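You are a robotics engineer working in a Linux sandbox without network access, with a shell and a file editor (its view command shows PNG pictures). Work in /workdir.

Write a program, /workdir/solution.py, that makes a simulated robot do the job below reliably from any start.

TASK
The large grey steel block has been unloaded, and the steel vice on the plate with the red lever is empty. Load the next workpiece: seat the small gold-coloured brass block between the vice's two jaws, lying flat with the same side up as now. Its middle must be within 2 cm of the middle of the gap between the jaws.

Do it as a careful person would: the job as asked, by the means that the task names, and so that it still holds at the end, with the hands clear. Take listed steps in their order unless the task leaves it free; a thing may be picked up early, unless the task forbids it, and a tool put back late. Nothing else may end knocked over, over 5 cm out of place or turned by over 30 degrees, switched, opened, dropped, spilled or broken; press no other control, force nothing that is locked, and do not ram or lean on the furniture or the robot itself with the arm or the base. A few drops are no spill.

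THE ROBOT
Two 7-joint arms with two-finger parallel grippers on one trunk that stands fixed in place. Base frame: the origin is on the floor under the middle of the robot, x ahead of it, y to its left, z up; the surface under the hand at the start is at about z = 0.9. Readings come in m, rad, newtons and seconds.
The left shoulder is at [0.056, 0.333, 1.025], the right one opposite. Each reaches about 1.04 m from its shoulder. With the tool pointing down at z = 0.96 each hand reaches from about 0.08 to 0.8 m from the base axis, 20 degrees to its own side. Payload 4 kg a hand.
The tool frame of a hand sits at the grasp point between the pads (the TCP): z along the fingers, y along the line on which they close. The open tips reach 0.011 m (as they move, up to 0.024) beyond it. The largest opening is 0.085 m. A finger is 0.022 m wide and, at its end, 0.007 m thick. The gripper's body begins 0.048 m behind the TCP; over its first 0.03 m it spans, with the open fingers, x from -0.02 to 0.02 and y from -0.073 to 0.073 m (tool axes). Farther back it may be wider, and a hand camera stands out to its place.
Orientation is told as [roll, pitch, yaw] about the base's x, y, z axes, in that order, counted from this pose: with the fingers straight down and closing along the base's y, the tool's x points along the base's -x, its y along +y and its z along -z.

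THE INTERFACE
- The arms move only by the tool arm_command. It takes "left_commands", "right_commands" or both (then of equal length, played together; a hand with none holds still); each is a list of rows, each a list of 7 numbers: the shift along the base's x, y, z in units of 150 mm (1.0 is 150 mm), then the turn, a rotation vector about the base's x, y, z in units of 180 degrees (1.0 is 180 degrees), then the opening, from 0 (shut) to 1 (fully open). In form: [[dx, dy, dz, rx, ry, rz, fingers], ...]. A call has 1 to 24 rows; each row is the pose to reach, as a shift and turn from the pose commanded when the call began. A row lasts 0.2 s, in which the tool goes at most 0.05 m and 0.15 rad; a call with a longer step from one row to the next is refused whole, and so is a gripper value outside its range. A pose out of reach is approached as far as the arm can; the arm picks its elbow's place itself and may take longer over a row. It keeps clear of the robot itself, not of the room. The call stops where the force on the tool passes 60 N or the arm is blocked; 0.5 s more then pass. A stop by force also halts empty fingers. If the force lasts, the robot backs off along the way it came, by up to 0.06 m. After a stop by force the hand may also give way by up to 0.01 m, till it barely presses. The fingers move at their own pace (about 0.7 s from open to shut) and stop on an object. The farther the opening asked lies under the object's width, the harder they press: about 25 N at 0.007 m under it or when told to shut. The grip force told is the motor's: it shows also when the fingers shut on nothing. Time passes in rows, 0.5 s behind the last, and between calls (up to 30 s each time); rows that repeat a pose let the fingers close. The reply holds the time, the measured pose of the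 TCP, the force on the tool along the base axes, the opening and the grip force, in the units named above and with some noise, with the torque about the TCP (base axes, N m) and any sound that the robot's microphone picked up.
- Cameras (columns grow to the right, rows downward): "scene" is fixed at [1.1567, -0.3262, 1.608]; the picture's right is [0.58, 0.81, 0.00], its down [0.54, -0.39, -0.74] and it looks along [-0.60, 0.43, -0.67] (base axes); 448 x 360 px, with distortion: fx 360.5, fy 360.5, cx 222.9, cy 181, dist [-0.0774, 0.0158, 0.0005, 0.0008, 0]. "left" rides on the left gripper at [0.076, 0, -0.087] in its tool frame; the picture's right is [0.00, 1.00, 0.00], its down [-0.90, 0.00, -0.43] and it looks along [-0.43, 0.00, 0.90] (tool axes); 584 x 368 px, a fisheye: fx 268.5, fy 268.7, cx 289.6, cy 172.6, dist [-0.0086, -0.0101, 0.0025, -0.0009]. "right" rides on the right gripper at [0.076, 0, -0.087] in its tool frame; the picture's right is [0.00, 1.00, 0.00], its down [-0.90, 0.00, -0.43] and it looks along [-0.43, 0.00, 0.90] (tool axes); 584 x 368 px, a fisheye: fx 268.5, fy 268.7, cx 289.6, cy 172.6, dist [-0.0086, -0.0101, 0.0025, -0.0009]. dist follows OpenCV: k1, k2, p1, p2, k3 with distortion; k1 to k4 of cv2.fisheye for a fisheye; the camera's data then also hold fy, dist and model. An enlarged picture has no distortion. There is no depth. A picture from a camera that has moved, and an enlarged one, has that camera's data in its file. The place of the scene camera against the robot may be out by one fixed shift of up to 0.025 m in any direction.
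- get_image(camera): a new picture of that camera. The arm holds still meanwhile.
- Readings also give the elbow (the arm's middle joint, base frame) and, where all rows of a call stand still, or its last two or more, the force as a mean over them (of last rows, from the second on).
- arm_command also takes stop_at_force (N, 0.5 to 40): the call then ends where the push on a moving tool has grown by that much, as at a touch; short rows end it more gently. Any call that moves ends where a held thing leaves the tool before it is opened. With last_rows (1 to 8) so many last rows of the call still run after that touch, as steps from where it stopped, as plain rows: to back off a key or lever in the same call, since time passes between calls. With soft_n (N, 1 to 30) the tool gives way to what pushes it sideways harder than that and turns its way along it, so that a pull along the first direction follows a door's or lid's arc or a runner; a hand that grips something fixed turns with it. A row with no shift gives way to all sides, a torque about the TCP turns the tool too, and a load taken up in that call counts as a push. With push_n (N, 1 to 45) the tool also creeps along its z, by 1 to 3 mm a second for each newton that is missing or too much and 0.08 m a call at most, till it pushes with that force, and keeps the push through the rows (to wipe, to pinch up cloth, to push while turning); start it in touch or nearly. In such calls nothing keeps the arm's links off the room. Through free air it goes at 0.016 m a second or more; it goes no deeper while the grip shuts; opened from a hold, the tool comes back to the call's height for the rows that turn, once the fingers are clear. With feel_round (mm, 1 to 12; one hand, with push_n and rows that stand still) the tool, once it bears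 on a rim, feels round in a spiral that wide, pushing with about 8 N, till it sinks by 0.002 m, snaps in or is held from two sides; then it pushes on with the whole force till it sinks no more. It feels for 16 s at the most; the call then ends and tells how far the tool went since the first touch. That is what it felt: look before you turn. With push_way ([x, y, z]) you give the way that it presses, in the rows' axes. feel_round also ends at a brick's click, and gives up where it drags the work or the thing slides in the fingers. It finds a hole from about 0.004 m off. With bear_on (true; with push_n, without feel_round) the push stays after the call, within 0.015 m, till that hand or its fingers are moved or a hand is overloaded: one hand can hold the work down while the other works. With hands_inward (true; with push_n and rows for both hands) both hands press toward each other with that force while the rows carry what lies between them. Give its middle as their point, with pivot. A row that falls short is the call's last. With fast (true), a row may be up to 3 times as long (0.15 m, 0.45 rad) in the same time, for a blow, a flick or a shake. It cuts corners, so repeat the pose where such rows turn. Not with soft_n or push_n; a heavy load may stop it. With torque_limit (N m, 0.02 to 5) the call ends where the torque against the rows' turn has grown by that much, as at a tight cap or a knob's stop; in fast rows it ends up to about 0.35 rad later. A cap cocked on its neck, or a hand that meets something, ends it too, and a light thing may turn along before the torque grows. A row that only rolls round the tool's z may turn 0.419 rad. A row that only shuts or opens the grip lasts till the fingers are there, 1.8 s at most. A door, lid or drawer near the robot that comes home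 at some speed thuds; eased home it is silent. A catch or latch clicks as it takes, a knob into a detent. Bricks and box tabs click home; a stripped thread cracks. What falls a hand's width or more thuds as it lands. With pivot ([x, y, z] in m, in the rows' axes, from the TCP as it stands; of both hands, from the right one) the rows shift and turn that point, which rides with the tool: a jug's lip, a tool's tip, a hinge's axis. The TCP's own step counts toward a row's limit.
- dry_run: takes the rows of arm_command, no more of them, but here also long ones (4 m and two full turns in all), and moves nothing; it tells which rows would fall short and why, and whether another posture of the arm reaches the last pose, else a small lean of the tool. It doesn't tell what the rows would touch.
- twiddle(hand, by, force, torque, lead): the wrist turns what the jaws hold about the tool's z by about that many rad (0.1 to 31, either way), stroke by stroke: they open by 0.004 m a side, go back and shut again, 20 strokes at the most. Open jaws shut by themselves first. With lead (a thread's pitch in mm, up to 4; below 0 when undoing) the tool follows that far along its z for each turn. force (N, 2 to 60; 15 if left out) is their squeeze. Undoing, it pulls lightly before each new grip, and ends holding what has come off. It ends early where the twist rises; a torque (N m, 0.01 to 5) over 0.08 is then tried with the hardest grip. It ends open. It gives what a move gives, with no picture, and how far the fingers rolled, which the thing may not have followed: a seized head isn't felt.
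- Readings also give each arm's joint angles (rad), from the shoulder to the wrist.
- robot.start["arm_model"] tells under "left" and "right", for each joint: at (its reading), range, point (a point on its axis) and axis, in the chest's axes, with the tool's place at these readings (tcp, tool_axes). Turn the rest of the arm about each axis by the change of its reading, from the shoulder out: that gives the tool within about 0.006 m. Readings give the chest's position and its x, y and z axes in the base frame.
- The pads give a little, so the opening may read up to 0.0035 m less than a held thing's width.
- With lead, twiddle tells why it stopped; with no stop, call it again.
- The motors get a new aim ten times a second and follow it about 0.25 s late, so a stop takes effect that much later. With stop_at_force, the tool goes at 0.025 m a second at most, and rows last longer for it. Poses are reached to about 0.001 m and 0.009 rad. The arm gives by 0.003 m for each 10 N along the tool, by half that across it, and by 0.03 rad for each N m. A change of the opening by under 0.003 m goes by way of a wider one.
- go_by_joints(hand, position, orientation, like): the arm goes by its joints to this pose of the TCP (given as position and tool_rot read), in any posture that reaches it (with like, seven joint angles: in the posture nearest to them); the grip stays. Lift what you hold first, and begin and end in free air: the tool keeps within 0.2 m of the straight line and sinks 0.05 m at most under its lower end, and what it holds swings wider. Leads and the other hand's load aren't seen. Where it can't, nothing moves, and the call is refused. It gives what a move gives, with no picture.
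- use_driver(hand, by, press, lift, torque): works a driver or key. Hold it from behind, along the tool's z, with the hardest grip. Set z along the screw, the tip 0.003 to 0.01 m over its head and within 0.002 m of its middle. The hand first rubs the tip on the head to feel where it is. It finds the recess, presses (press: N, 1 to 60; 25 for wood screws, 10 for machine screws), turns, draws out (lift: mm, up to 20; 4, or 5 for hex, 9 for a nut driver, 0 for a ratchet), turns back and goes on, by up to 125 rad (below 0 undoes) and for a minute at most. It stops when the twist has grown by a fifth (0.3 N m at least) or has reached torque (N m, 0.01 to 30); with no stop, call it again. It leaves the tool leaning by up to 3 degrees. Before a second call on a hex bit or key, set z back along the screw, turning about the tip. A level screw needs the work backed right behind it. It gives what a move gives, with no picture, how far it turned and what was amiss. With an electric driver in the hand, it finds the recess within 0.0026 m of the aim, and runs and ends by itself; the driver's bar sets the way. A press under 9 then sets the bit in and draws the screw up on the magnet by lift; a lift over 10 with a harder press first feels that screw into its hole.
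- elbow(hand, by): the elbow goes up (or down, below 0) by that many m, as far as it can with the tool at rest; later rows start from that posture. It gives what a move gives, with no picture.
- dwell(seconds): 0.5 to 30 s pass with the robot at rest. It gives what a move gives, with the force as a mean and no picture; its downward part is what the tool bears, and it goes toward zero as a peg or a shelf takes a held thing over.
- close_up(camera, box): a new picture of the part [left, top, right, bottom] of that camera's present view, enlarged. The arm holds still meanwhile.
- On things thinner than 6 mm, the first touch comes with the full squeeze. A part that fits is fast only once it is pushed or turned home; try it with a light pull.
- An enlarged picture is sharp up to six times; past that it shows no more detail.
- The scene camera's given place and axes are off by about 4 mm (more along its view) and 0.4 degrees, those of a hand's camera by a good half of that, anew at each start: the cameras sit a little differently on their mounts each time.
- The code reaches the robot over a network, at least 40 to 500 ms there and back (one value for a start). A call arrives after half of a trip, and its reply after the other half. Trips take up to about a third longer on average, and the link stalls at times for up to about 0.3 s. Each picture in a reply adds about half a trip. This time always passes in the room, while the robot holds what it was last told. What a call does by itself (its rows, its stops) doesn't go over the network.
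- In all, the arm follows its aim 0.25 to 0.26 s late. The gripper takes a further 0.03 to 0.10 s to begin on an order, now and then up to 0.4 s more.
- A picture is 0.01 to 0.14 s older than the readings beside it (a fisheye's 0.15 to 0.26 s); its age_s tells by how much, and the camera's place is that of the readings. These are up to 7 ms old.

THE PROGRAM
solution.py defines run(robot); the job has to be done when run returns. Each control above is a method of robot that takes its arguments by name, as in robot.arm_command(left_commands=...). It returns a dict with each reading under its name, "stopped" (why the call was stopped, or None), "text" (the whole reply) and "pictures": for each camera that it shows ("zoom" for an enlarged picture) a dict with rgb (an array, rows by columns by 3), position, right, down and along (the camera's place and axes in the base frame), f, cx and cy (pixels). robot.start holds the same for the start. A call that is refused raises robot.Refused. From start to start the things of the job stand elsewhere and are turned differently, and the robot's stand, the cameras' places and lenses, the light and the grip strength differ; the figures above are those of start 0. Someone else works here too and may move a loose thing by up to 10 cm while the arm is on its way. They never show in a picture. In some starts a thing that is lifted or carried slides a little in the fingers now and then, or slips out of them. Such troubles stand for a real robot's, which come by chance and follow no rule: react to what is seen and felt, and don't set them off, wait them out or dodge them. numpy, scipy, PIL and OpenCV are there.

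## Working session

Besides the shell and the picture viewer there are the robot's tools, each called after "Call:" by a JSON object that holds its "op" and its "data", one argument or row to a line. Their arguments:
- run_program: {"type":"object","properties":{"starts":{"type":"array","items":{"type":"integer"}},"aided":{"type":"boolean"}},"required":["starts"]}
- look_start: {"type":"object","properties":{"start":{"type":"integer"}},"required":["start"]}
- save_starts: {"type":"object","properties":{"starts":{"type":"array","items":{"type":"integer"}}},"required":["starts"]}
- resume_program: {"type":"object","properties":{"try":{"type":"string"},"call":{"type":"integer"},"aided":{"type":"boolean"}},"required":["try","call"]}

Start 0 reads:
t: 0.0
left_position: [0.3783, 0.2615, 1.1369]
left_tool_rot: [0.0, 0.0, 0.0]
left_contact_force: [-0.3, -0.3, 0.4]
left_moment: [0.01, 0.0, -0.03]
left_grip_width: 0.0851
left_grip_force: 0.1
left_joint angles: [-0.892, 0.527, -1.805, 1.515, 0.52, 1.735, 2.288]
left_elbow: [0.1789, 0.5012, 1.3931]
right_position: [0.356, -0.1213, 1.2113]
right_tool_rot: [0.0, 0.0, 0.0]
right_contact_force: [0.8, 0.4, 0.0]
right_moment: [0.01, -0.02, 0.02]
right_grip_width: 0.085
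right_grip_force: 0.1
right_joint angles: [0.576, 0.14, -0.044, 1.176, 0.007, 1.826, 2.524]
right_elbow: [0.1113, -0.306, 1.4412]
chest position: [-0.0, -0.0001, 1.0248]
chest axes: [[1.0, -0.0002, 0.0], [0.0002, 1.0, 0.0], [0.0, 0.0, 1.0]]
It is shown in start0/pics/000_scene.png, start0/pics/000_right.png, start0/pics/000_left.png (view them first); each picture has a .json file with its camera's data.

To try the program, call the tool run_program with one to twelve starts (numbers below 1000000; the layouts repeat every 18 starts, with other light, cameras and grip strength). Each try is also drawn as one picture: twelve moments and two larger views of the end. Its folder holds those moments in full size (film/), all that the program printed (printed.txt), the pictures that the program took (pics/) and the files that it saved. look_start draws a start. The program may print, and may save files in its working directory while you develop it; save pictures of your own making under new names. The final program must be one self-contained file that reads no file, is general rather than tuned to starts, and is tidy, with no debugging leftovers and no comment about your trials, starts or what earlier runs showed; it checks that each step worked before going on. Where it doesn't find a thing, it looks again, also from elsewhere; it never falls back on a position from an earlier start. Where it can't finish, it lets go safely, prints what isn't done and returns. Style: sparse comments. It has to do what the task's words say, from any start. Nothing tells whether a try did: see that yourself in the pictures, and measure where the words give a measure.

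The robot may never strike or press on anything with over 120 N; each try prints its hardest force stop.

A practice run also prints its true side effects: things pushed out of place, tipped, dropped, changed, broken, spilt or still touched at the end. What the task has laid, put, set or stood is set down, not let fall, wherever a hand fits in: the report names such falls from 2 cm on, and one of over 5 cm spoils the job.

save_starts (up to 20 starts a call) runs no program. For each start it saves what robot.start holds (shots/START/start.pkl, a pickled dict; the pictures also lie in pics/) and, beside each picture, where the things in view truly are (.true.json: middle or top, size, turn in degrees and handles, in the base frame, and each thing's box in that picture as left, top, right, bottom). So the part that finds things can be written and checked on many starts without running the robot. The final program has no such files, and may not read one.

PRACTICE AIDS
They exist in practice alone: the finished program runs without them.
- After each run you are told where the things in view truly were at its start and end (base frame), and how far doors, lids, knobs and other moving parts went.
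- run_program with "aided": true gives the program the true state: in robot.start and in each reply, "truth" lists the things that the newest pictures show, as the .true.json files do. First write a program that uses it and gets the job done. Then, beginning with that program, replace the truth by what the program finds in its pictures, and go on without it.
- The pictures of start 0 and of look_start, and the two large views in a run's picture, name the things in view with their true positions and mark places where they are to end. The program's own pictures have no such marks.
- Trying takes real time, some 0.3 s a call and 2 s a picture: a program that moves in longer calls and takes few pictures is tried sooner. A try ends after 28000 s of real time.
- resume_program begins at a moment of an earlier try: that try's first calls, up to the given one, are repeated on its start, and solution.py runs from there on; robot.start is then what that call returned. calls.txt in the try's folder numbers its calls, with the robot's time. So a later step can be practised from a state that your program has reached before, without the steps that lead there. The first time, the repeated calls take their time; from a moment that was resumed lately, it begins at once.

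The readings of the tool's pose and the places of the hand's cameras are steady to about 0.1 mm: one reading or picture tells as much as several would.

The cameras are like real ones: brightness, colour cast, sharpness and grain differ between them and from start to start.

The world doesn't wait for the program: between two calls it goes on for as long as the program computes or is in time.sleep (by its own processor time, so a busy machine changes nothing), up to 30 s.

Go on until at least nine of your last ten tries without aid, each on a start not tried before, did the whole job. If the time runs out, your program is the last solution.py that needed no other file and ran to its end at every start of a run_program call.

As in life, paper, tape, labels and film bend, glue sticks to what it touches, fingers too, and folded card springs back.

```bash
cd /workdir; ls -laR . | head -50; cat start0/pics/*.json; nproc; python3 -c "import cv2, scipy, numpy; print(cv2.__version__, scipy.__version__, numpy.__version__)"
```

```text
.:
total 16
drwxr-xr-x  4 agent agent 4096 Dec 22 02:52 .
drwxr-xr-x 22 root  root  4096 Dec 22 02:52 ..
drwxr-xr-x  2 agent agent 4096 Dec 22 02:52 pics
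drwxr-xr-x  3 agent agent 4096 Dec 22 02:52 start0

./pics:
total 8
drwxr-xr-x 2 agent agent 4096 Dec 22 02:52 .
drwxr-xr-x 4 agent agent 4096 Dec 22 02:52 ..

./start0:
total 12
drwxr-xr-x 3 agent agent 4096 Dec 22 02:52 .
drwxr-xr-x 4 agent agent 4096 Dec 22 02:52 ..
drwxr-xr-x 2 agent agent 4096 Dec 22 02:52 pics

./start0/pics:
total 740
drwxr-xr-x 2 agent agent   4096 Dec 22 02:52 .
drwxr-xr-x 3 agent agent   4096 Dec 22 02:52 ..
-rw-r--r-- 1 agent agent    270 Jan  1  1970 000_left.json
-rw-r--r-- 1 agent agent 253486 Jan  1  1970 000_left.png
-rw-r--r-- 1 agent agent    274 Jan  1  1970 000_right.json
-rw-r--r-- 1 agent agent 273573 Jan  1  1970 000_right.png
-rw-r--r-- 1 agent agent    273 Jan  1  1970 000_scene.json
-rw-r--r-- 1 agent agent 207913 Jan  1  1970 000_scene.png
{"position": [0.3033, 0.2615, 1.2238], "right": [0.0, 1.0, 0.0013], "down": [0.9022, -0.0006, 0.4313], "along": [0.4313, 0.0011, -0.9022], "f": 268.5, "cx": 289.6, "cy": 172.6, "fy": 268.7, "dist": [-0.0086, -0.0101, 0.0025, -0.0009], "model": "fisheye", "age_s": 0.197}{"position": [0.2802, -0.1216, 1.2991], "right": [0.0003, 1.0, 0.0004], "down": [0.9025, -0.0005, 0.4307], "along": [0.4307, 0.0003, -0.9025], "f": 268.5, "cx": 289.6, "cy": 172.6, "fy": 268.7, "dist": [-0.0086, -0.0101, 0.0025, -0.0009], "model": "fisheye", "age_s": 0.224}{"position": [1.1567, -0.3262, 1.608], "right": [0.5831, 0.8124, 0.0], "down": [0.5437, -0.3903, -0.743], "along": [-0.6036, 0.4333, -0.6693], "f": 360.5, "cx": 222.9, "cy": 181.0, "fy": 360.5, "dist": [-0.0774, 0.0158, 0.0005, 0.0008, 0], "model": "radial", "age_s": 0.07}2
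4.12.0 1.16.1 2.3.5
```

View /workdir/start0/pics/000_scene.png

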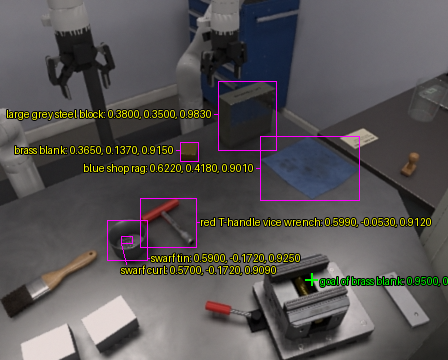

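View /workdir/start0/pics/000_right.png

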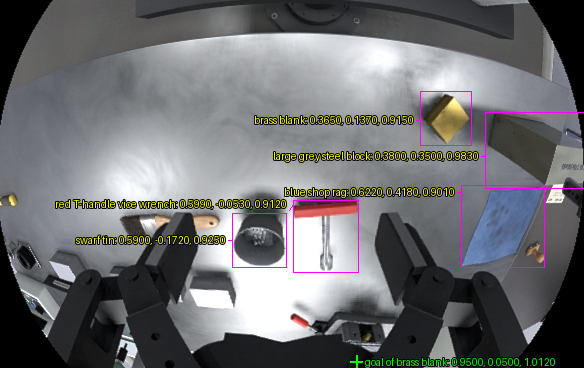

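View /workdir/start0/pics/000_left.png

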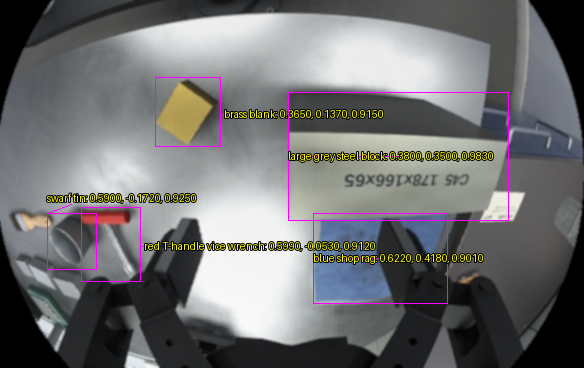

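Call:
{"op": "save_starts", "data": {
  "starts": [0,1,2,3,4,5,6,7,8,9,10,11,12,13,14,15,16,17]
}}

```text
shots/0: start.pkl, pics/000_scene.true.json, pics/000_right.true.json, pics/000_left.true.json
shots/1: start.pkl, pics/000_scene.true.json, pics/000_right.true.json, pics/000_left.true.json
shots/2: start.pkl, pics/000_scene.true.json, pics/000_right.true.json, pics/000_left.true.json
shots/3: start.pkl, pics/000_scene.true.json, pics/000_right.true.json, pics/000_left.true.json
shots/4: start.pkl, pics/000_scene.true.json, pics/000_right.true.json, pics/000_left.true.json
shots/5: start.pkl, pics/000_scene.true.json, pics/000_right.true.json, pics/000_left.true.json
shots/6: start.pkl, pics/000_scene.true.json, pics/000_right.true.json, pics/000_left.true.json
shots/7: start.pkl, pics/000_scene.true.json, pics/000_right.true.json, pics/000_left.true.json
shots/8: start.pkl, pics/000_scene.true.json, pics/000_right.true.json, pics/000_left.true.json
shots/9: start.pkl, pics/000_scene.true.json, pics/000_right.true.json, pics/000_left.true.json
shots/10: start.pkl, pics/000_scene.true.json, pics/000_right.true.json, pics/000_left.true.json
shots/11: start.pkl, pics/000_scene.true.json, pics/000_right.true.json, pics/000_left.true.json
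shots/12: start.pkl, pics/000_scene.true.json, pics/000_right.true.json, pics/000_left.true.json
shots/13: start.pkl, pics/000_scene.true.json, pics/000_right.true.json, pics/000_left.true.json
shots/14: start.pkl, pics/000_scene.true.json, pics/000_right.true.json, pics/000_left.true.json
shots/15: start.pkl, pics/000_scene.true.json, pics/000_right.true.json, pics/000_left.true.json
shots/16: start.pkl, pics/000_scene.true.json, pics/000_right.true.json, pics/000_left.true.json
shots/17: start.pkl, pics/000_scene.true.json, pics/000_right.true.json, pics/000_left.true.json
```

```bash
cd /workdir; ls -R shots/0; cat shots/0/pics/000_scene.true.json; echo; python3 -c "
import pickle
d=pickle.load(open('shots/0/start.pkl','rb'))
for k,v in d.items():
    if k=='pictures':
        for c,p in v.items(): print(c,{a:(b if a!='rgb' else b.shape) for a,b in p.items()})
    else: print(k,repr(v))
"
python3 -c "
from PIL import Image
for n in range(3):
    im=Image.new('RGB',(448*3,360*2))
    for i in range(6):
        import pickle
        d=pickle.load(open(f'shots/{n*6+i}/start.pkl','rb'))
        a=Image.fromarray(d['pictures']['scene']['rgb'])
        print(a.size)
        im.paste(a,(448*(i%3),360*(i//3)))
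    im.save(f'/tmp/sc{n}.png')
"
```

```text
shots/0:
pics
start.pkl

shots/0/pics:
000_left.json
000_left.png
000_left.true.json
000_right.json
000_right.png
000_right.true.json
000_scene.json
000_scene.png
000_scene.true.json
{"time_s": 0.0, "things": [{"name": "brass blank", "centre": [0.365, 0.137, 0.915], "size": [0.06, 0.05, 0.03], "yaw": -39.0, "tilt": 0, "foot_top_z": [0.9, 0.93], "box": [180, 142, 198, 161]}, {"name": "vice jaws", "top": [0.95, 0.05, 1.012], "size": [0.12, 0.064], "yaw": -109.0}, {"name": "large grey steel block", "centre": [0.38, 0.35, 0.983], "size": [0.178, 0.065, 0.166], "yaw": -90.0, "tilt": 0, "foot_top_z": [0.9, 1.066], "box": [218, 81, 276, 150]}, {"name": "red T-handle vice wrench", "centre": [0.599, -0.053, 0.912], "size": [0.11, 0.152, 0.025], "yaw": -85.0, "tilt": 1, "foot_top_z": [0.899, 0.925], "box": [140, 198, 196, 247]}, {"name": "swarf curl", "centre": [0.57, -0.172, 0.909], "size": [0.024, 0.01, 0.011], "yaw": -99.0, "tilt": 0, "foot_top_z": [0.904, 0.915], "box": [121, 236, 132, 243]}, {"name": "blue shop rag", "centre": [0.622, 0.418, 0.901], "corners": [[0.732, 0.314, 0.901], [0.726, 0.531, 0.901], [0.506, 0.527, 0.901], [0.512, 0.309, 0.901]], "top_z": 0.902, "box": [260, 136, 359, 200]}, {"name": "swarf tin", "centre": [0.59, -0.172, 0.925], "size": [0.09, 0.088, 0.05], "yaw": -90.0, "tilt": 0, "foot_top_z": [0.9, 0.95], "box": [107, 220, 147, 260]}]}
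stopped None
text 't: 0.0\nleft_position: [0.3783, 0.2615, 1.1369]\nleft_tool_rot: [0.0, 0.0, 0.0]\nleft_contact_force: [-0.3, -0.3, 0.4]\nleft_moment: [0.01, 0.0, -0.03]\nleft_grip_width: 0.0851\nleft_grip_force: 0.1\nleft_joint angles: [-0.892, 0.527, -1.805, 1.515, 0.52, 1.735, 2.288]\nleft_elbow: [0.1789, 0.5012, 1.3931]\nright_position: [0.356, -0.1213, 1.2113]\nright_tool_rot: [0.0, 0.0, 0.0]\nright_contact_force: [0.8, 0.4, 0.0]\nright_moment: [0.01, -0.02, 0.02]\nright_grip_width: 0.085\nright_grip_force: 0.1\nright_joint angles: [0.576, 0.14, -0.044, 1.176, 0.007, 1.826, 2.524]\nright_elbow: [0.1113, -0.306, 1.4412]\nchest position: [-0.0, -0.0001, 1.0248]\nchest axes: [[1.0, -0.0002, 0.0], [0.0002, 1.0, 0.0], [0.0, 0.0, 1.0]]'
t 0.0
left_position [0.3783, 0.2615, 1.1369]
left_tool_rot [0.0, 0.0, 0.0]
left_contact_force [-0.3, -0.3, 0.4]
left_moment [0.01, 0.0, -0.03]
left_grip_width 0.0851
left_grip_force 0.1
left_joint angles [-0.892, 0.527, -1.805, 1.515, 0.52, 1.735, 2.288]
left_elbow [0.1789, 0.5012, 1.3931]
right_position [0.356, -0.1213, 1.2113]
right_tool_rot [0.0, 0.0, 0.0]
right_contact_force [0.8, 0.4, 0.0]
right_moment [0.01, -0.02, 0.02]
right_grip_width 0.085
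right_grip_force 0.1
right_joint angles [0.576, 0.14, -0.044, 1.176, 0.007, 1.826, 2.524]
right_elbow [0.1113, -0.306, 1.4412]
chest position [-0.0, -0.0001, 1.0248]
chest axes [[1.0, -0.0002, 0.0], [0.0002, 1.0, 0.0], [0.0, 0.0, 1.0]]
scene {'position': array([ 1.1567, -0.3262,  1.608 ]), 'right': array([0.5831, 0.8124, 0.    ]), 'down': array([ 0.5437, -0.3903, -0.743 ]), 'along': array([-0.6036,  0.4333, -0.6693]), 'f': 360.5, 'cx': 222.9, 'cy': 181.0, 'fy': 360.5, 'dist': array([-0.0774,  0.0158,  0.0005,  0.0008,  0.    ]), 'model': 'radial', 'age_s': 0.07, 'rgb': (360, 448, 3)}
right {'position': array([ 0.2802, -0.1216,  1.2991]), 'right': array([3.e-04, 1.e+00, 4.e-04]), 'down': array([ 9.025e-01, -5.000e-04,  4.307e-01]), 'along': array([ 4.307e-01,  3.000e-04, -9.025e-01]), 'f': 268.5, 'cx': 289.6, 'cy': 172.6, 'fy': 268.7, 'dist': array([-0.0086, -0.0101,  0.0025, -0.0009]), 'model': 'fisheye', 'age_s': 0.224, 'rgb': (368, 584, 3)}
left {'position': array([0.3033, 0.2615, 1.2238]), 'right': array([0.    , 1.    , 0.0013]), 'down': array([ 9.022e-01, -6.000e-04,  4.313e-01]), 'along': array([ 0.4313,  0.0011, -0.9022]), 'f': 268.5, 'cx': 289.6, 'cy': 172.6, 'fy': 268.7, 'dist': array([-0.0086, -0.0101,  0.0025, -0.0009]), 'model': 'fisheye', 'age_s': 0.197, 'rgb': (368, 584, 3)}
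arm_model {'left': {'at': [-0.89151, 0.52674, -1.80432, 1.51512, 0.51976, 1.73556, 2.28743], 'range': [[-3.05433, 3.05433], [-2.19911, 2.19911], [-3.05433, 3.05433], [0.03491, 2.53073], [-3.05433, 3.05433], [-2.04204, 2.04204], [-3.05433, 3.05433]], 'point': [[0.06, 0.33, -0.1284], [0.0558, 0.3334, 0.0], [0.1173, 0.4197, 0.1819], [0.1792, 0.4987, 0.3668], [0.3097, 0.3404, 0.4042], [0.3782, 0.2615, 0.4216], [0.3782, 0.2615, 0.2541]], 'axis': [[0.0, 0.0, -1.0], [-0.778, 0.6282, 0.0], [0.3158, 0.3911, 0.8644], [0.7084, 0.5089, -0.4891], [0.6478, -0.7439, 0.1642], [0.754, 0.6568, 0.001], [0.0009, 0.0005, -1.0]], 'slides': [False, False, False, False, False, False, False], 'tcp': [0.3784, 0.2615, 0.1121], 'tool_axes': [[-1.0, -0.0001, -0.0009], [-0.0001, 1.0, 0.0005], [0.0009, 0.0005, -1.0]]}, 'right': {'at': [0.57631, 0.14015, -0.04294, 1.17565, 0.00628, 1.82596, 2.52427], 'range': [[-3.05433, 3.05433], [-2.19911, 2.19911], [-3.05433, 3.05433], [0.03491, 2.53073], [-3.05433, 3.05433], [-2.04204, 2.04204], [-3.05433, 3.05433]], 'point': [[0.06, -0.33, -0.1284], [0.0629, -0.3345, 0.0], [0.091, -0.3238, 0.2083], [0.112, -0.3026, 0.4167], [0.2727, -0.1807, 0.4693], [0.3562, -0.1213, 0.4961], [0.3561, -0.1211, 0.3286]], 'axis': [[0.0, 0.0, 1.0], [-0.5449, 0.8385, 0.0], [-0.1171, -0.0761, -0.9902], [-0.58, 0.8146, 0.006], [-0.7891, -0.56, -0.2525], [-0.5787, 0.8155, 0.0], [-0.0001, 0.0, 1.0]], 'slides': [False, False, False, False, False, False, False], 'tcp': [0.3562, -0.1211, 0.1866], 'tool_axes': [[-1.0, 0.0002, -0.0001], [0.0002, 1.0, 0.0], [0.0001, 0.0, -1.0]]}}
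(448, 360)
(448, 360)
(448, 360)
(448, 360)
(448, 360)
(448, 360)
(448, 360)
(448, 360)
(448, 360)
(448, 360)
(448, 360)
(448, 360)
(448, 360)
(448, 360)
(448, 360)
(448, 360)
(448, 360)
(448, 360)
```

View /tmp/sc0.png

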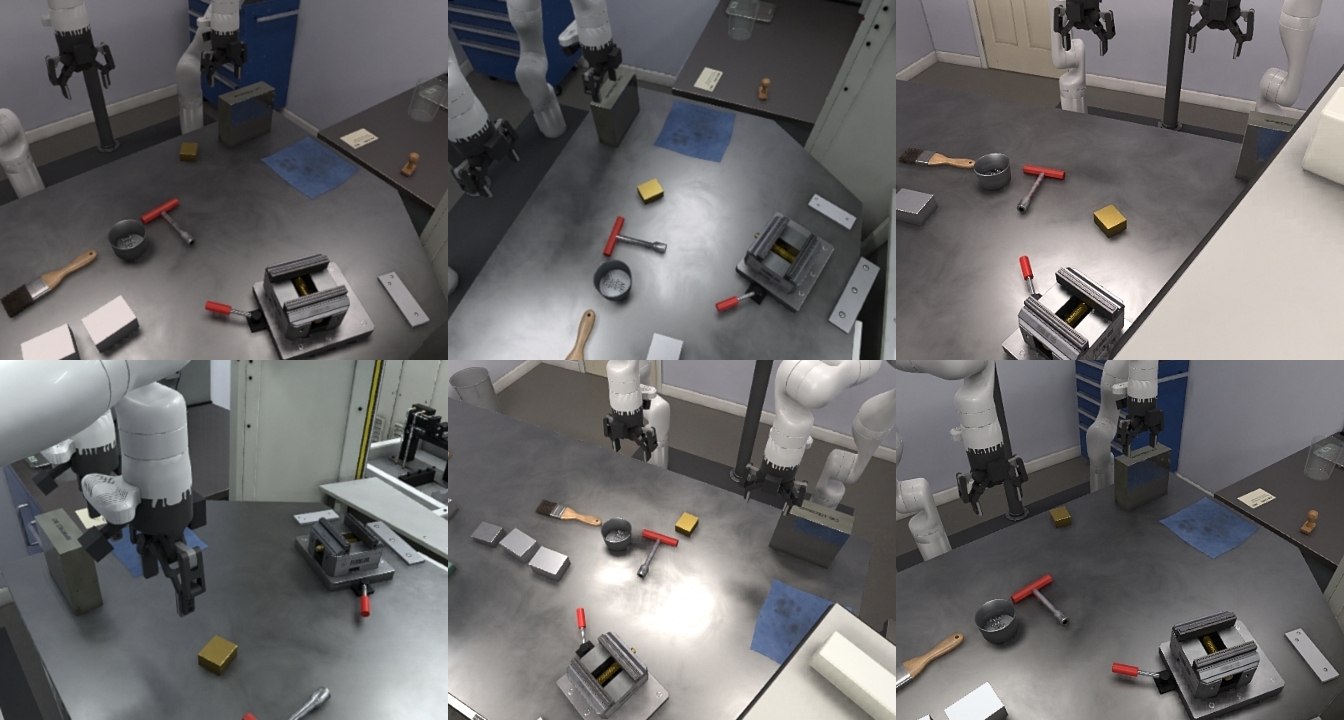

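View /tmp/sc1.png

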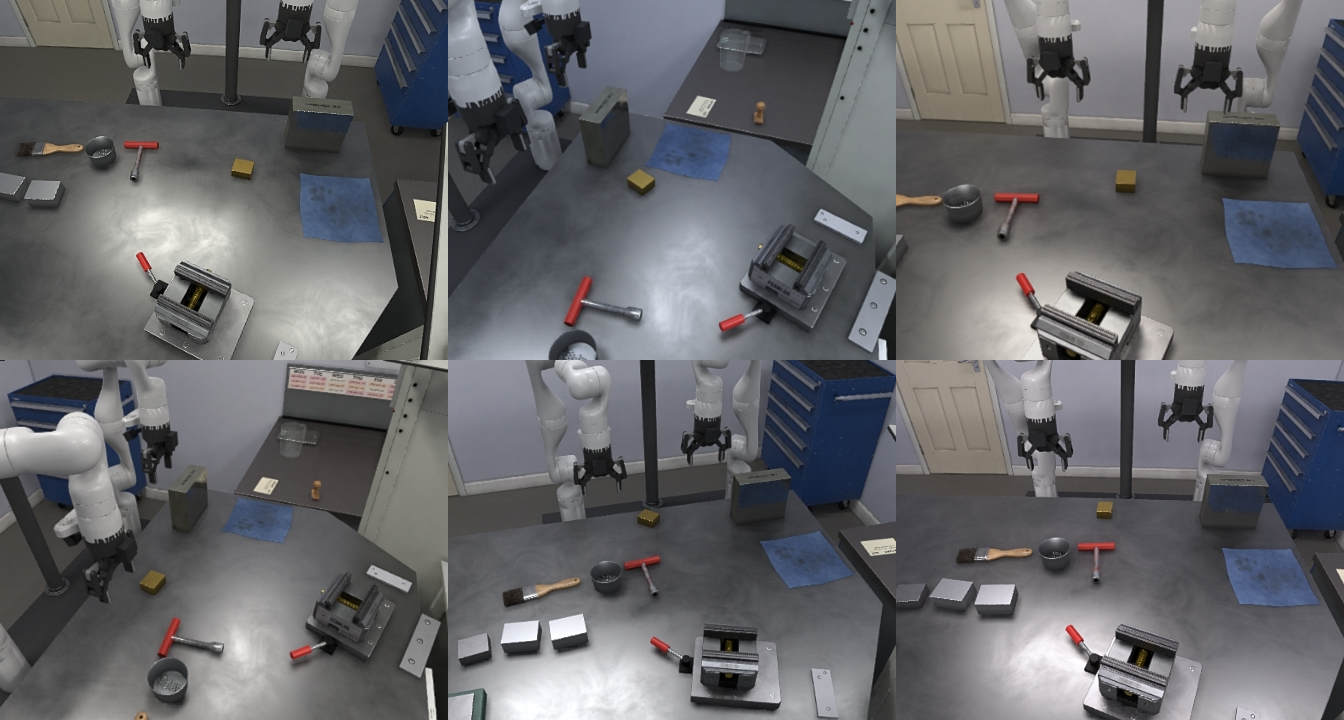

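View /tmp/sc2.png

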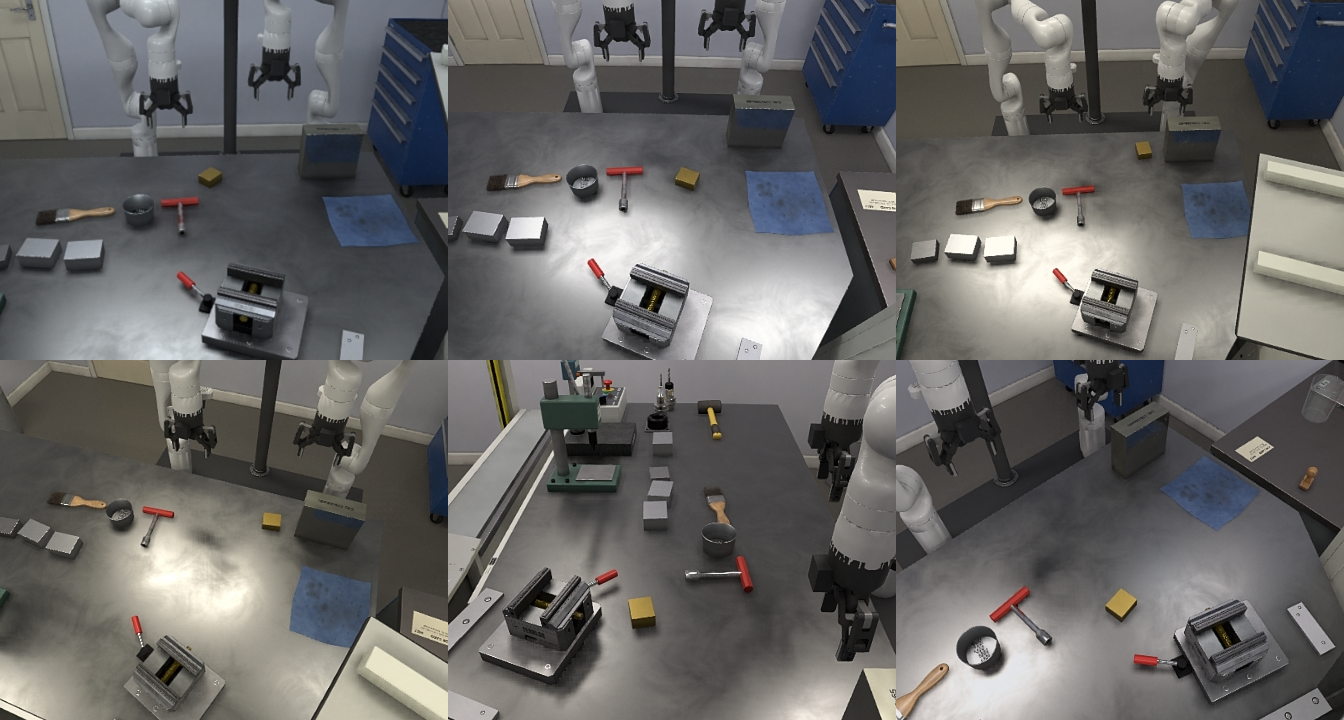

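```bash
cd /workdir; python3 -c "
import json,pickle,numpy as np
for s in range(18):
    d=pickle.load(open(f'shots/{s}/start.pkl','rb'))
    th={}
    for c in ['scene','left','right']:
        for t in json.load(open(f'shots/{s}/pics/000_{c}.true.json'))['things']: th[t['name']]=t
    print(s,'L',d['left_position'],'R',d['right_position'],'chest',d['chest position'],'cam',d['pictures']['scene']['position'], d['pictures']['scene']['f'])
    for n,t in th.items():
        print('    ',n,t.get('centre',t.get('top')),t.get('size'),t.get('yaw'))
"
```

```text
0 L [0.3783, 0.2615, 1.1369] R [0.356, -0.1213, 1.2113] chest [-0.0, -0.0001, 1.0248] cam [ 1.1567 -0.3262  1.608 ] 360.5
     brass blank [0.365, 0.137, 0.915] [0.06, 0.05, 0.03] -39.0
     vice jaws [0.95, 0.05, 1.012] [0.12, 0.064] -109.0
     large grey steel block [0.38, 0.35, 0.983] [0.178, 0.065, 0.166] -90.0
     red T-handle vice wrench [0.599, -0.053, 0.912] [0.11, 0.152, 0.025] -85.0
     swarf curl [0.57, -0.172, 0.909] [0.024, 0.01, 0.011] -99.0
     blue shop rag [0.622, 0.418, 0.901] None None
     swarf tin [0.59, -0.172, 0.925] [0.09, 0.088, 0.05] -90.0
1 L [0.406, 0.2158, 1.1369] R [0.3508, -0.136, 1.1844] chest [0.0, 0.0, 1.0247] cam [ 0.8028 -0.4045  1.7363] 350.8
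     brass blank [0.574, 0.086, 0.915] [0.06, 0.05, 0.03] 48.0
     vice jaws [0.95, 0.0, 1.012] [0.12, 0.064] -109.0
     large grey steel block [0.38, 0.3, 0.983] [0.178, 0.065, 0.166] -90.0
     blue shop rag [0.622, 0.368, 0.901] None None
     red T-handle vice wrench [0.599, -0.068, 0.912] [0.11, 0.152, 0.025] -85.0
     swarf tin [0.59, -0.187, 0.925] [0.09, 0.088, 0.05] -90.0
     paint brush [0.58, -0.377, 0.908] [0.22, 0.051, 0.017] -82.0
2 L [0.3422, 0.1565, 1.2226] R [0.3456, -0.1483, 1.1847] chest [-0.0001, 0.0001, 1.0248] cam [1.2206 0.2356 1.5806] 405.8
     brass blank [0.623, 0.014, 0.915] [0.06, 0.05, 0.03] -126.0
     vice jaws [0.9, 0.05, 1.012] [0.12, 0.064] -109.0
     large grey steel block [0.33, 0.35, 0.983] [0.178, 0.065, 0.166] -90.0
     red T-handle vice wrench [0.58, -0.201, 0.912] [0.11, 0.152, 0.025] -85.0
     swarf tin [0.571, -0.32, 0.925] [0.09, 0.088, 0.05] -90.0
3 L [0.3619, 0.1023, 1.168] R [0.3519, -0.1333, 1.1905] chest [0.0, 0.0002, 1.0247] cam [ 0.1604 -0.5155  1.545 ] 435.4
     brass blank [0.479, -0.065, 0.915] [0.06, 0.05, 0.03] -160.0
     vice jaws [0.9, 0.0, 1.012] [0.12, 0.064] -109.0
     large grey steel block [0.33, 0.3, 0.983] [0.178, 0.065, 0.166] -90.0
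     red T-handle vice wrench [0.508, -0.251, 0.912] [0.11, 0.152, 0.025] -85.0
     swarf tin [0.499, -0.37, 0.925] [0.09, 0.088, 0.05] -90.0
     swarf curl [0.519, -0.373, 0.909] [0.024, 0.01, 0.011] -81.0
     blue shop rag [0.572, 0.368, 0.901] None None
4 L [0.4262, 0.1723, 1.1369] R [0.4105, -0.2065, 1.1371] chest [-0.0002, 0.0001, 1.0249] cam [1.028  0.2033 1.7432] 349.5
     brass blank [0.406, -0.037, 0.915] [0.06, 0.05, 0.03] -3.0
     vice jaws [0.9, 0.0, 1.012] [0.12, 0.064] -109.0
     large grey steel block [0.33, 0.3, 0.983] [0.178, 0.065, 0.166] -90.0
     swarf tin [0.54, -0.202, 0.925] [0.09, 0.088, 0.05] -90.0
     swarf curl [0.56, -0.205, 0.909] [0.024, 0.01, 0.011] -81.0
     red T-handle vice wrench [0.549, -0.083, 0.912] [0.11, 0.152, 0.025] -85.0
     paint brush [0.53, -0.392, 0.908] [0.22, 0.051, 0.017] -82.0
     blue shop rag [0.572, 0.368, 0.901] None None
     aluminium blank [0.7, -0.442, 0.92] [0.09, 0.065, 0.04] -96.0
5 L [0.4029, 0.2219, 1.1369] R [0.4151, -0.1975, 1.137] chest [0.0, 0.0001, 1.0248] cam [ 1.1182 -0.3925  1.5951] 374.6
     brass blank [0.276, 0.019, 0.915] [0.06, 0.05, 0.03] 167.0
     vice jaws [0.9, 0.0, 1.012] [0.12, 0.064] -109.0
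     large grey steel block [0.33, 0.3, 0.983] [0.178, 0.065, 0.166] -90.0
     red T-handle vice wrench [0.549, -0.183, 0.912] [0.11, 0.152, 0.025] -85.0
     swarf curl [0.56, -0.305, 0.909] [0.024, 0.01, 0.011] -81.0
     swarf tin [0.54, -0.302, 0.925] [0.09, 0.088, 0.05] -90.0
     blue shop rag [0.572, 0.368, 0.901] None None
     paint brush [0.53, -0.492, 0.908] [0.22, 0.051, 0.017] -82.0
     aluminium blank [0.71, -0.422, 0.92] [0.09, 0.065, 0.04] -86.0
6 L [0.3356, 0.1699, 1.2219] R [0.3421, -0.1564, 1.1779] chest [-0.0002, -0.0, 1.0248] cam [1.1018 0.0843 1.7077] 329.9
     brass blank [0.475, 0.081, 0.915] [0.06, 0.05, 0.03] -99.0
     vice jaws [0.9, 0.0, 1.012] [0.12, 0.064] -109.0
     large grey steel block [0.33, 0.3, 0.983] [0.178, 0.065, 0.166] -90.0
     red T-handle vice wrench [0.472, -0.251, 0.912] [0.11, 0.152, 0.025] -85.0
     swarf tin [0.463, -0.37, 0.925] [0.09, 0.088, 0.05] -90.0
     swarf curl [0.483, -0.373, 0.909] [0.024, 0.01, 0.011] -81.0
     blue shop rag [0.572, 0.368, 0.901] None None
7 L [0.3322, 0.1764, 1.2279] R [0.3557, -0.1227, 1.2154] chest [0.0, 0.0001, 1.0249] cam [ 0.7931 -0.4976  1.6596] 383.2
     brass blank [0.483, 0.178, 0.915] [0.06, 0.05, 0.03] -23.0
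     vice jaws [0.9, 0.0, 1.012] [0.12, 0.064] -109.0
     large grey steel block [0.33, 0.3, 0.983] [0.178, 0.065, 0.166] -90.0
     red T-handle vice wrench [0.549, -0.191, 0.912] [0.11, 0.152, 0.025] -85.0
     swarf curl [0.547, -0.31, 0.909] [0.024, 0.01, 0.011] -87.0
     swarf tin [0.54, -0.31, 0.925] [0.09, 0.088, 0.05] -90.0
     blue shop rag [0.572, 0.368, 0.901] None None
8 L [0.4386, 0.1378, 1.1368] R [0.4121, -0.2041, 1.1372] chest [0.0001, -0.0001, 1.0248] cam [1.2782 0.0448 1.5059] 391.5
     brass blank [0.436, -0.041, 0.915] [0.06, 0.05, 0.03] 2.0
     vice jaws [0.9, -0.05, 1.012] [0.12, 0.064] -109.0
     large grey steel block [0.33, 0.25, 0.983] [0.178, 0.065, 0.166] -90.0
     red T-handle vice wrench [0.598, -0.301, 0.912] [0.11, 0.152, 0.025] -85.0
     blue shop rag [0.572, 0.318, 0.901] None None
     swarf tin [0.589, -0.42, 0.925] [0.09, 0.088, 0.05] -90.0
9 L [0.3363, 0.1689, 1.185] R [0.415, -0.1979, 1.1372] chest [0.0001, 0.0001, 1.0248] cam [ 0.7757 -0.6002  1.6636] 351.3
     brass blank [0.36, 0.0, 0.915] [0.06, 0.05, 0.03] -98.0
     vice jaws [0.9, 0.05, 1.012] [0.12, 0.064] -109.0
     red T-handle vice wrench [0.549, -0.147, 0.912] [0.11, 0.152, 0.025] -85.0
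     swarf curl [0.56, -0.269, 0.909] [0.024, 0.01, 0.011] -81.0
     swarf tin [0.54, -0.266, 0.925] [0.09, 0.088, 0.05] -90.0
     large grey steel block [0.33, 0.35, 0.983] [0.178, 0.065, 0.166] -90.0
     paint brush [0.53, -0.456, 0.908] [0.22, 0.051, 0.017] -82.0
     aluminium blank [0.71, -0.386, 0.92] [0.09, 0.065, 0.04] -86.0
     blue shop rag [0.572, 0.418, 0.901] None None
10 L [0.365, 0.0912, 1.173] R [0.4011, -0.2248, 1.137] chest [-0.0001, -0.0, 1.0249] cam [ 1.4773 -0.2612  1.8237] 446.7
     brass blank [0.273, -0.073, 0.915] [0.06, 0.05, 0.03] -132.0
     vice jaws [0.9, 0.0, 1.012] [0.12, 0.064] -109.0
     swarf tin [0.54, -0.248, 0.925] [0.09, 0.088, 0.05] -90.0
     swarf curl [0.56, -0.251, 0.909] [0.024, 0.01, 0.011] -81.0
     red T-handle vice wrench [0.549, -0.129, 0.912] [0.11, 0.152, 0.025] -85.0
     large grey steel block [0.33, 0.3, 0.983] [0.178, 0.065, 0.166] -90.0
     paint brush [0.53, -0.438, 0.908] [0.22, 0.051, 0.017] -82.0
     aluminium blank [0.71, -0.368, 0.92] [0.09, 0.065, 0.04] -86.0
     blue shop rag [0.572, 0.368, 0.901] None None
11 L [0.3377, 0.1657, 1.2002] R [0.4082, -0.2116, 1.1373] chest [0.0001, -0.0001, 1.0248] cam [1.2379 0.0198 1.5783] 336.7
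     brass blank [0.298, -0.064, 0.915] [0.06, 0.05, 0.03] 178.0
     vice jaws [0.9, 0.05, 1.012] [0.12, 0.064] -109.0
     swarf tin [0.54, -0.19, 0.925] [0.09, 0.088, 0.05] -90.0
     swarf curl [0.56, -0.193, 0.909] [0.024, 0.01, 0.011] -81.0
     large grey steel block [0.33, 0.35, 0.983] [0.178, 0.065, 0.166] -90.0
     red T-handle vice wrench [0.549, -0.071, 0.912] [0.11, 0.152, 0.025] -85.0
     paint brush [0.53, -0.38, 0.908] [0.22, 0.051, 0.017] -82.0
     aluminium blank [0.7, -0.43, 0.92] [0.09, 0.065, 0.04] -96.0
12 L [0.3619, 0.1026, 1.1934] R [0.4131, -0.2018, 1.137] chest [0.0, 0.0, 1.0248] cam [ 1.5565 -0.076   1.7208] 446.7
     brass blank [0.364, -0.083, 0.915] [0.06, 0.05, 0.03] 137.0
     vice jaws [0.9, 0.0, 1.012] [0.12, 0.064] -109.0
     red T-handle vice wrench [0.549, -0.17, 0.912] [0.11, 0.152, 0.025] -85.0
     swarf tin [0.54, -0.289, 0.925] [0.09, 0.088, 0.05] -90.0
     swarf curl [0.533, -0.292, 0.909] [0.024, 0.01, 0.011] -93.0
     large grey steel block [0.33, 0.3, 0.983] [0.178, 0.065, 0.166] -90.0
     paint brush [0.53, -0.479, 0.908] [0.22, 0.051, 0.017] -82.0
     aluminium blank [0.71, -0.409, 0.92] [0.09, 0.065, 0.04] -86.0
     blue shop rag [0.572, 0.368, 0.901] None None
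13 L [0.3376, 0.166, 1.217] R [0.3605, -0.1075, 1.1929] chest [-0.0001, -0.0001, 1.0247] cam [1.1897 0.0457 1.6796] 329.4
     brass blank [0.562, 0.078, 0.915] [0.06, 0.05, 0.03] -112.0
     vice jaws [0.95, 0.0, 1.012] [0.12, 0.064] -109.0
     large grey steel block [0.38, 0.3, 0.983] [0.178, 0.065, 0.166] -90.0
     red T-handle vice wrench [0.599, -0.108, 0.912] [0.11, 0.152, 0.025] -85.0
     swarf tin [0.59, -0.227, 0.925] [0.09, 0.088, 0.05] -90.0
14 L [0.3933, 0.2382, 1.1818] R [0.3682, -0.0773, 1.1368] chest [-0.0001, 0.0001, 1.0248] cam [1.3196 0.0575 2.0251] 409.4
     brass blank [0.312, 0.186, 0.915] [0.06, 0.05, 0.03] 8.0
     vice jaws [0.9, 0.05, 1.012] [0.12, 0.064] -109.0
     large grey steel block [0.33, 0.35, 0.983] [0.178, 0.065, 0.166] -90.0
     red T-handle vice wrench [0.549, -0.045, 0.912] [0.11, 0.152, 0.025] -85.0
     swarf tin [0.54, -0.164, 0.925] [0.09, 0.088, 0.05] -90.0
     swarf curl [0.547, -0.164, 0.909] [0.024, 0.01, 0.011] -87.0
     blue shop rag [0.572, 0.418, 0.901] None None
     paint brush [0.53, -0.354, 0.908] [0.22, 0.051, 0.017] -82.0
15 L [0.3115, 0.2108, 1.2084] R [0.3506, -0.1365, 1.168] chest [-0.0002, 0.0001, 1.0247] cam [1.0113 0.1791 1.8049] 326.3
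     brass blank [0.338, 0.127, 0.915] [0.06, 0.05, 0.03] -81.0
     vice jaws [0.9, 0.0, 1.012] [0.12, 0.064] -109.0
     large grey steel block [0.33, 0.3, 0.983] [0.178, 0.065, 0.166] -90.0
     red T-handle vice wrench [0.482, -0.251, 0.912] [0.11, 0.152, 0.025] -85.0
     swarf tin [0.473, -0.37, 0.925] [0.09, 0.088, 0.05] -90.0
     swarf curl [0.493, -0.373, 0.909] [0.024, 0.01, 0.011] -81.0
     blue shop rag [0.572, 0.368, 0.901] None None
16 L [0.4149, 0.1981, 1.1369] R [0.3457, -0.1482, 1.175] chest [0.0001, -0.0001, 1.0248] cam [0.625  0.6259 1.5938] 446.7
     brass blank [0.718, -0.044, 0.915] [0.06, 0.05, 0.03] -77.0
     vice jaws [0.9, 0.0, 1.012] [0.12, 0.064] -109.0
     large grey steel block [0.33, 0.3, 0.983] [0.178, 0.065, 0.166] -90.0
     red T-handle vice wrench [0.549, -0.176, 0.912] [0.11, 0.152, 0.025] -85.0
     blue shop rag [0.572, 0.368, 0.901] None None
     swarf tin [0.54, -0.295, 0.925] [0.09, 0.088, 0.05] -90.0
17 L [0.3454, 0.149, 1.1791] R [0.3223, -0.194, 1.2111] chest [0.0001, -0.0001, 1.0246] cam [ 0.9575 -0.3599  1.7455] 382.4
     brass blank [0.671, -0.092, 0.915] [0.06, 0.05, 0.03] -81.0
     vice jaws [0.9, 0.0, 1.012] [0.12, 0.064] -109.0
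     large grey steel block [0.33, 0.3, 0.983] [0.178, 0.065, 0.166] -90.0
     red T-handle vice wrench [0.549, -0.284, 0.912] [0.11, 0.152, 0.025] -85.0
     swarf curl [0.547, -0.403, 0.909] [0.024, 0.01, 0.011] -87.0
     swarf tin [0.54, -0.403, 0.925] [0.09, 0.088, 0.05] -90.0
     blue shop rag [0.572, 0.368, 0.901] None None
```

```bash
cd /workdir; cat > solution.py <<'EOF'
import numpy as np, cv2
def proj(p, X):
    d = np.asarray(X)-p['position']
    x,y,z = d@p['right'], d@p['down'], d@p['along']
    return p['cx']+p['f']*x/z, p['cy']+p['f']*y/z
def run(robot):
    tr = {t['name']:t for t in robot.start['truth']} if isinstance(robot.start['truth'],list) else robot.start['truth']
    print(robot.start['truth'])
    print([m for m in dir(robot) if not m.startswith('_')])
    v = np.array(tr['vice jaws']['top'])
    p = robot.start['pictures']['scene']
    u,w = proj(p, v-[0,0,0.03])
    for r in (70,38):
        box=[int(max(0,u-r)),int(max(0,w-r)),int(min(447,u+r)),int(min(359,w+r))]
        z = robot.close_up(camera='scene', box=box)
        print({k:(v if k!='rgb' else v.shape) for k,v in z['pictures']['zoom'].items()})
EOF
```

```text
(no output)
```

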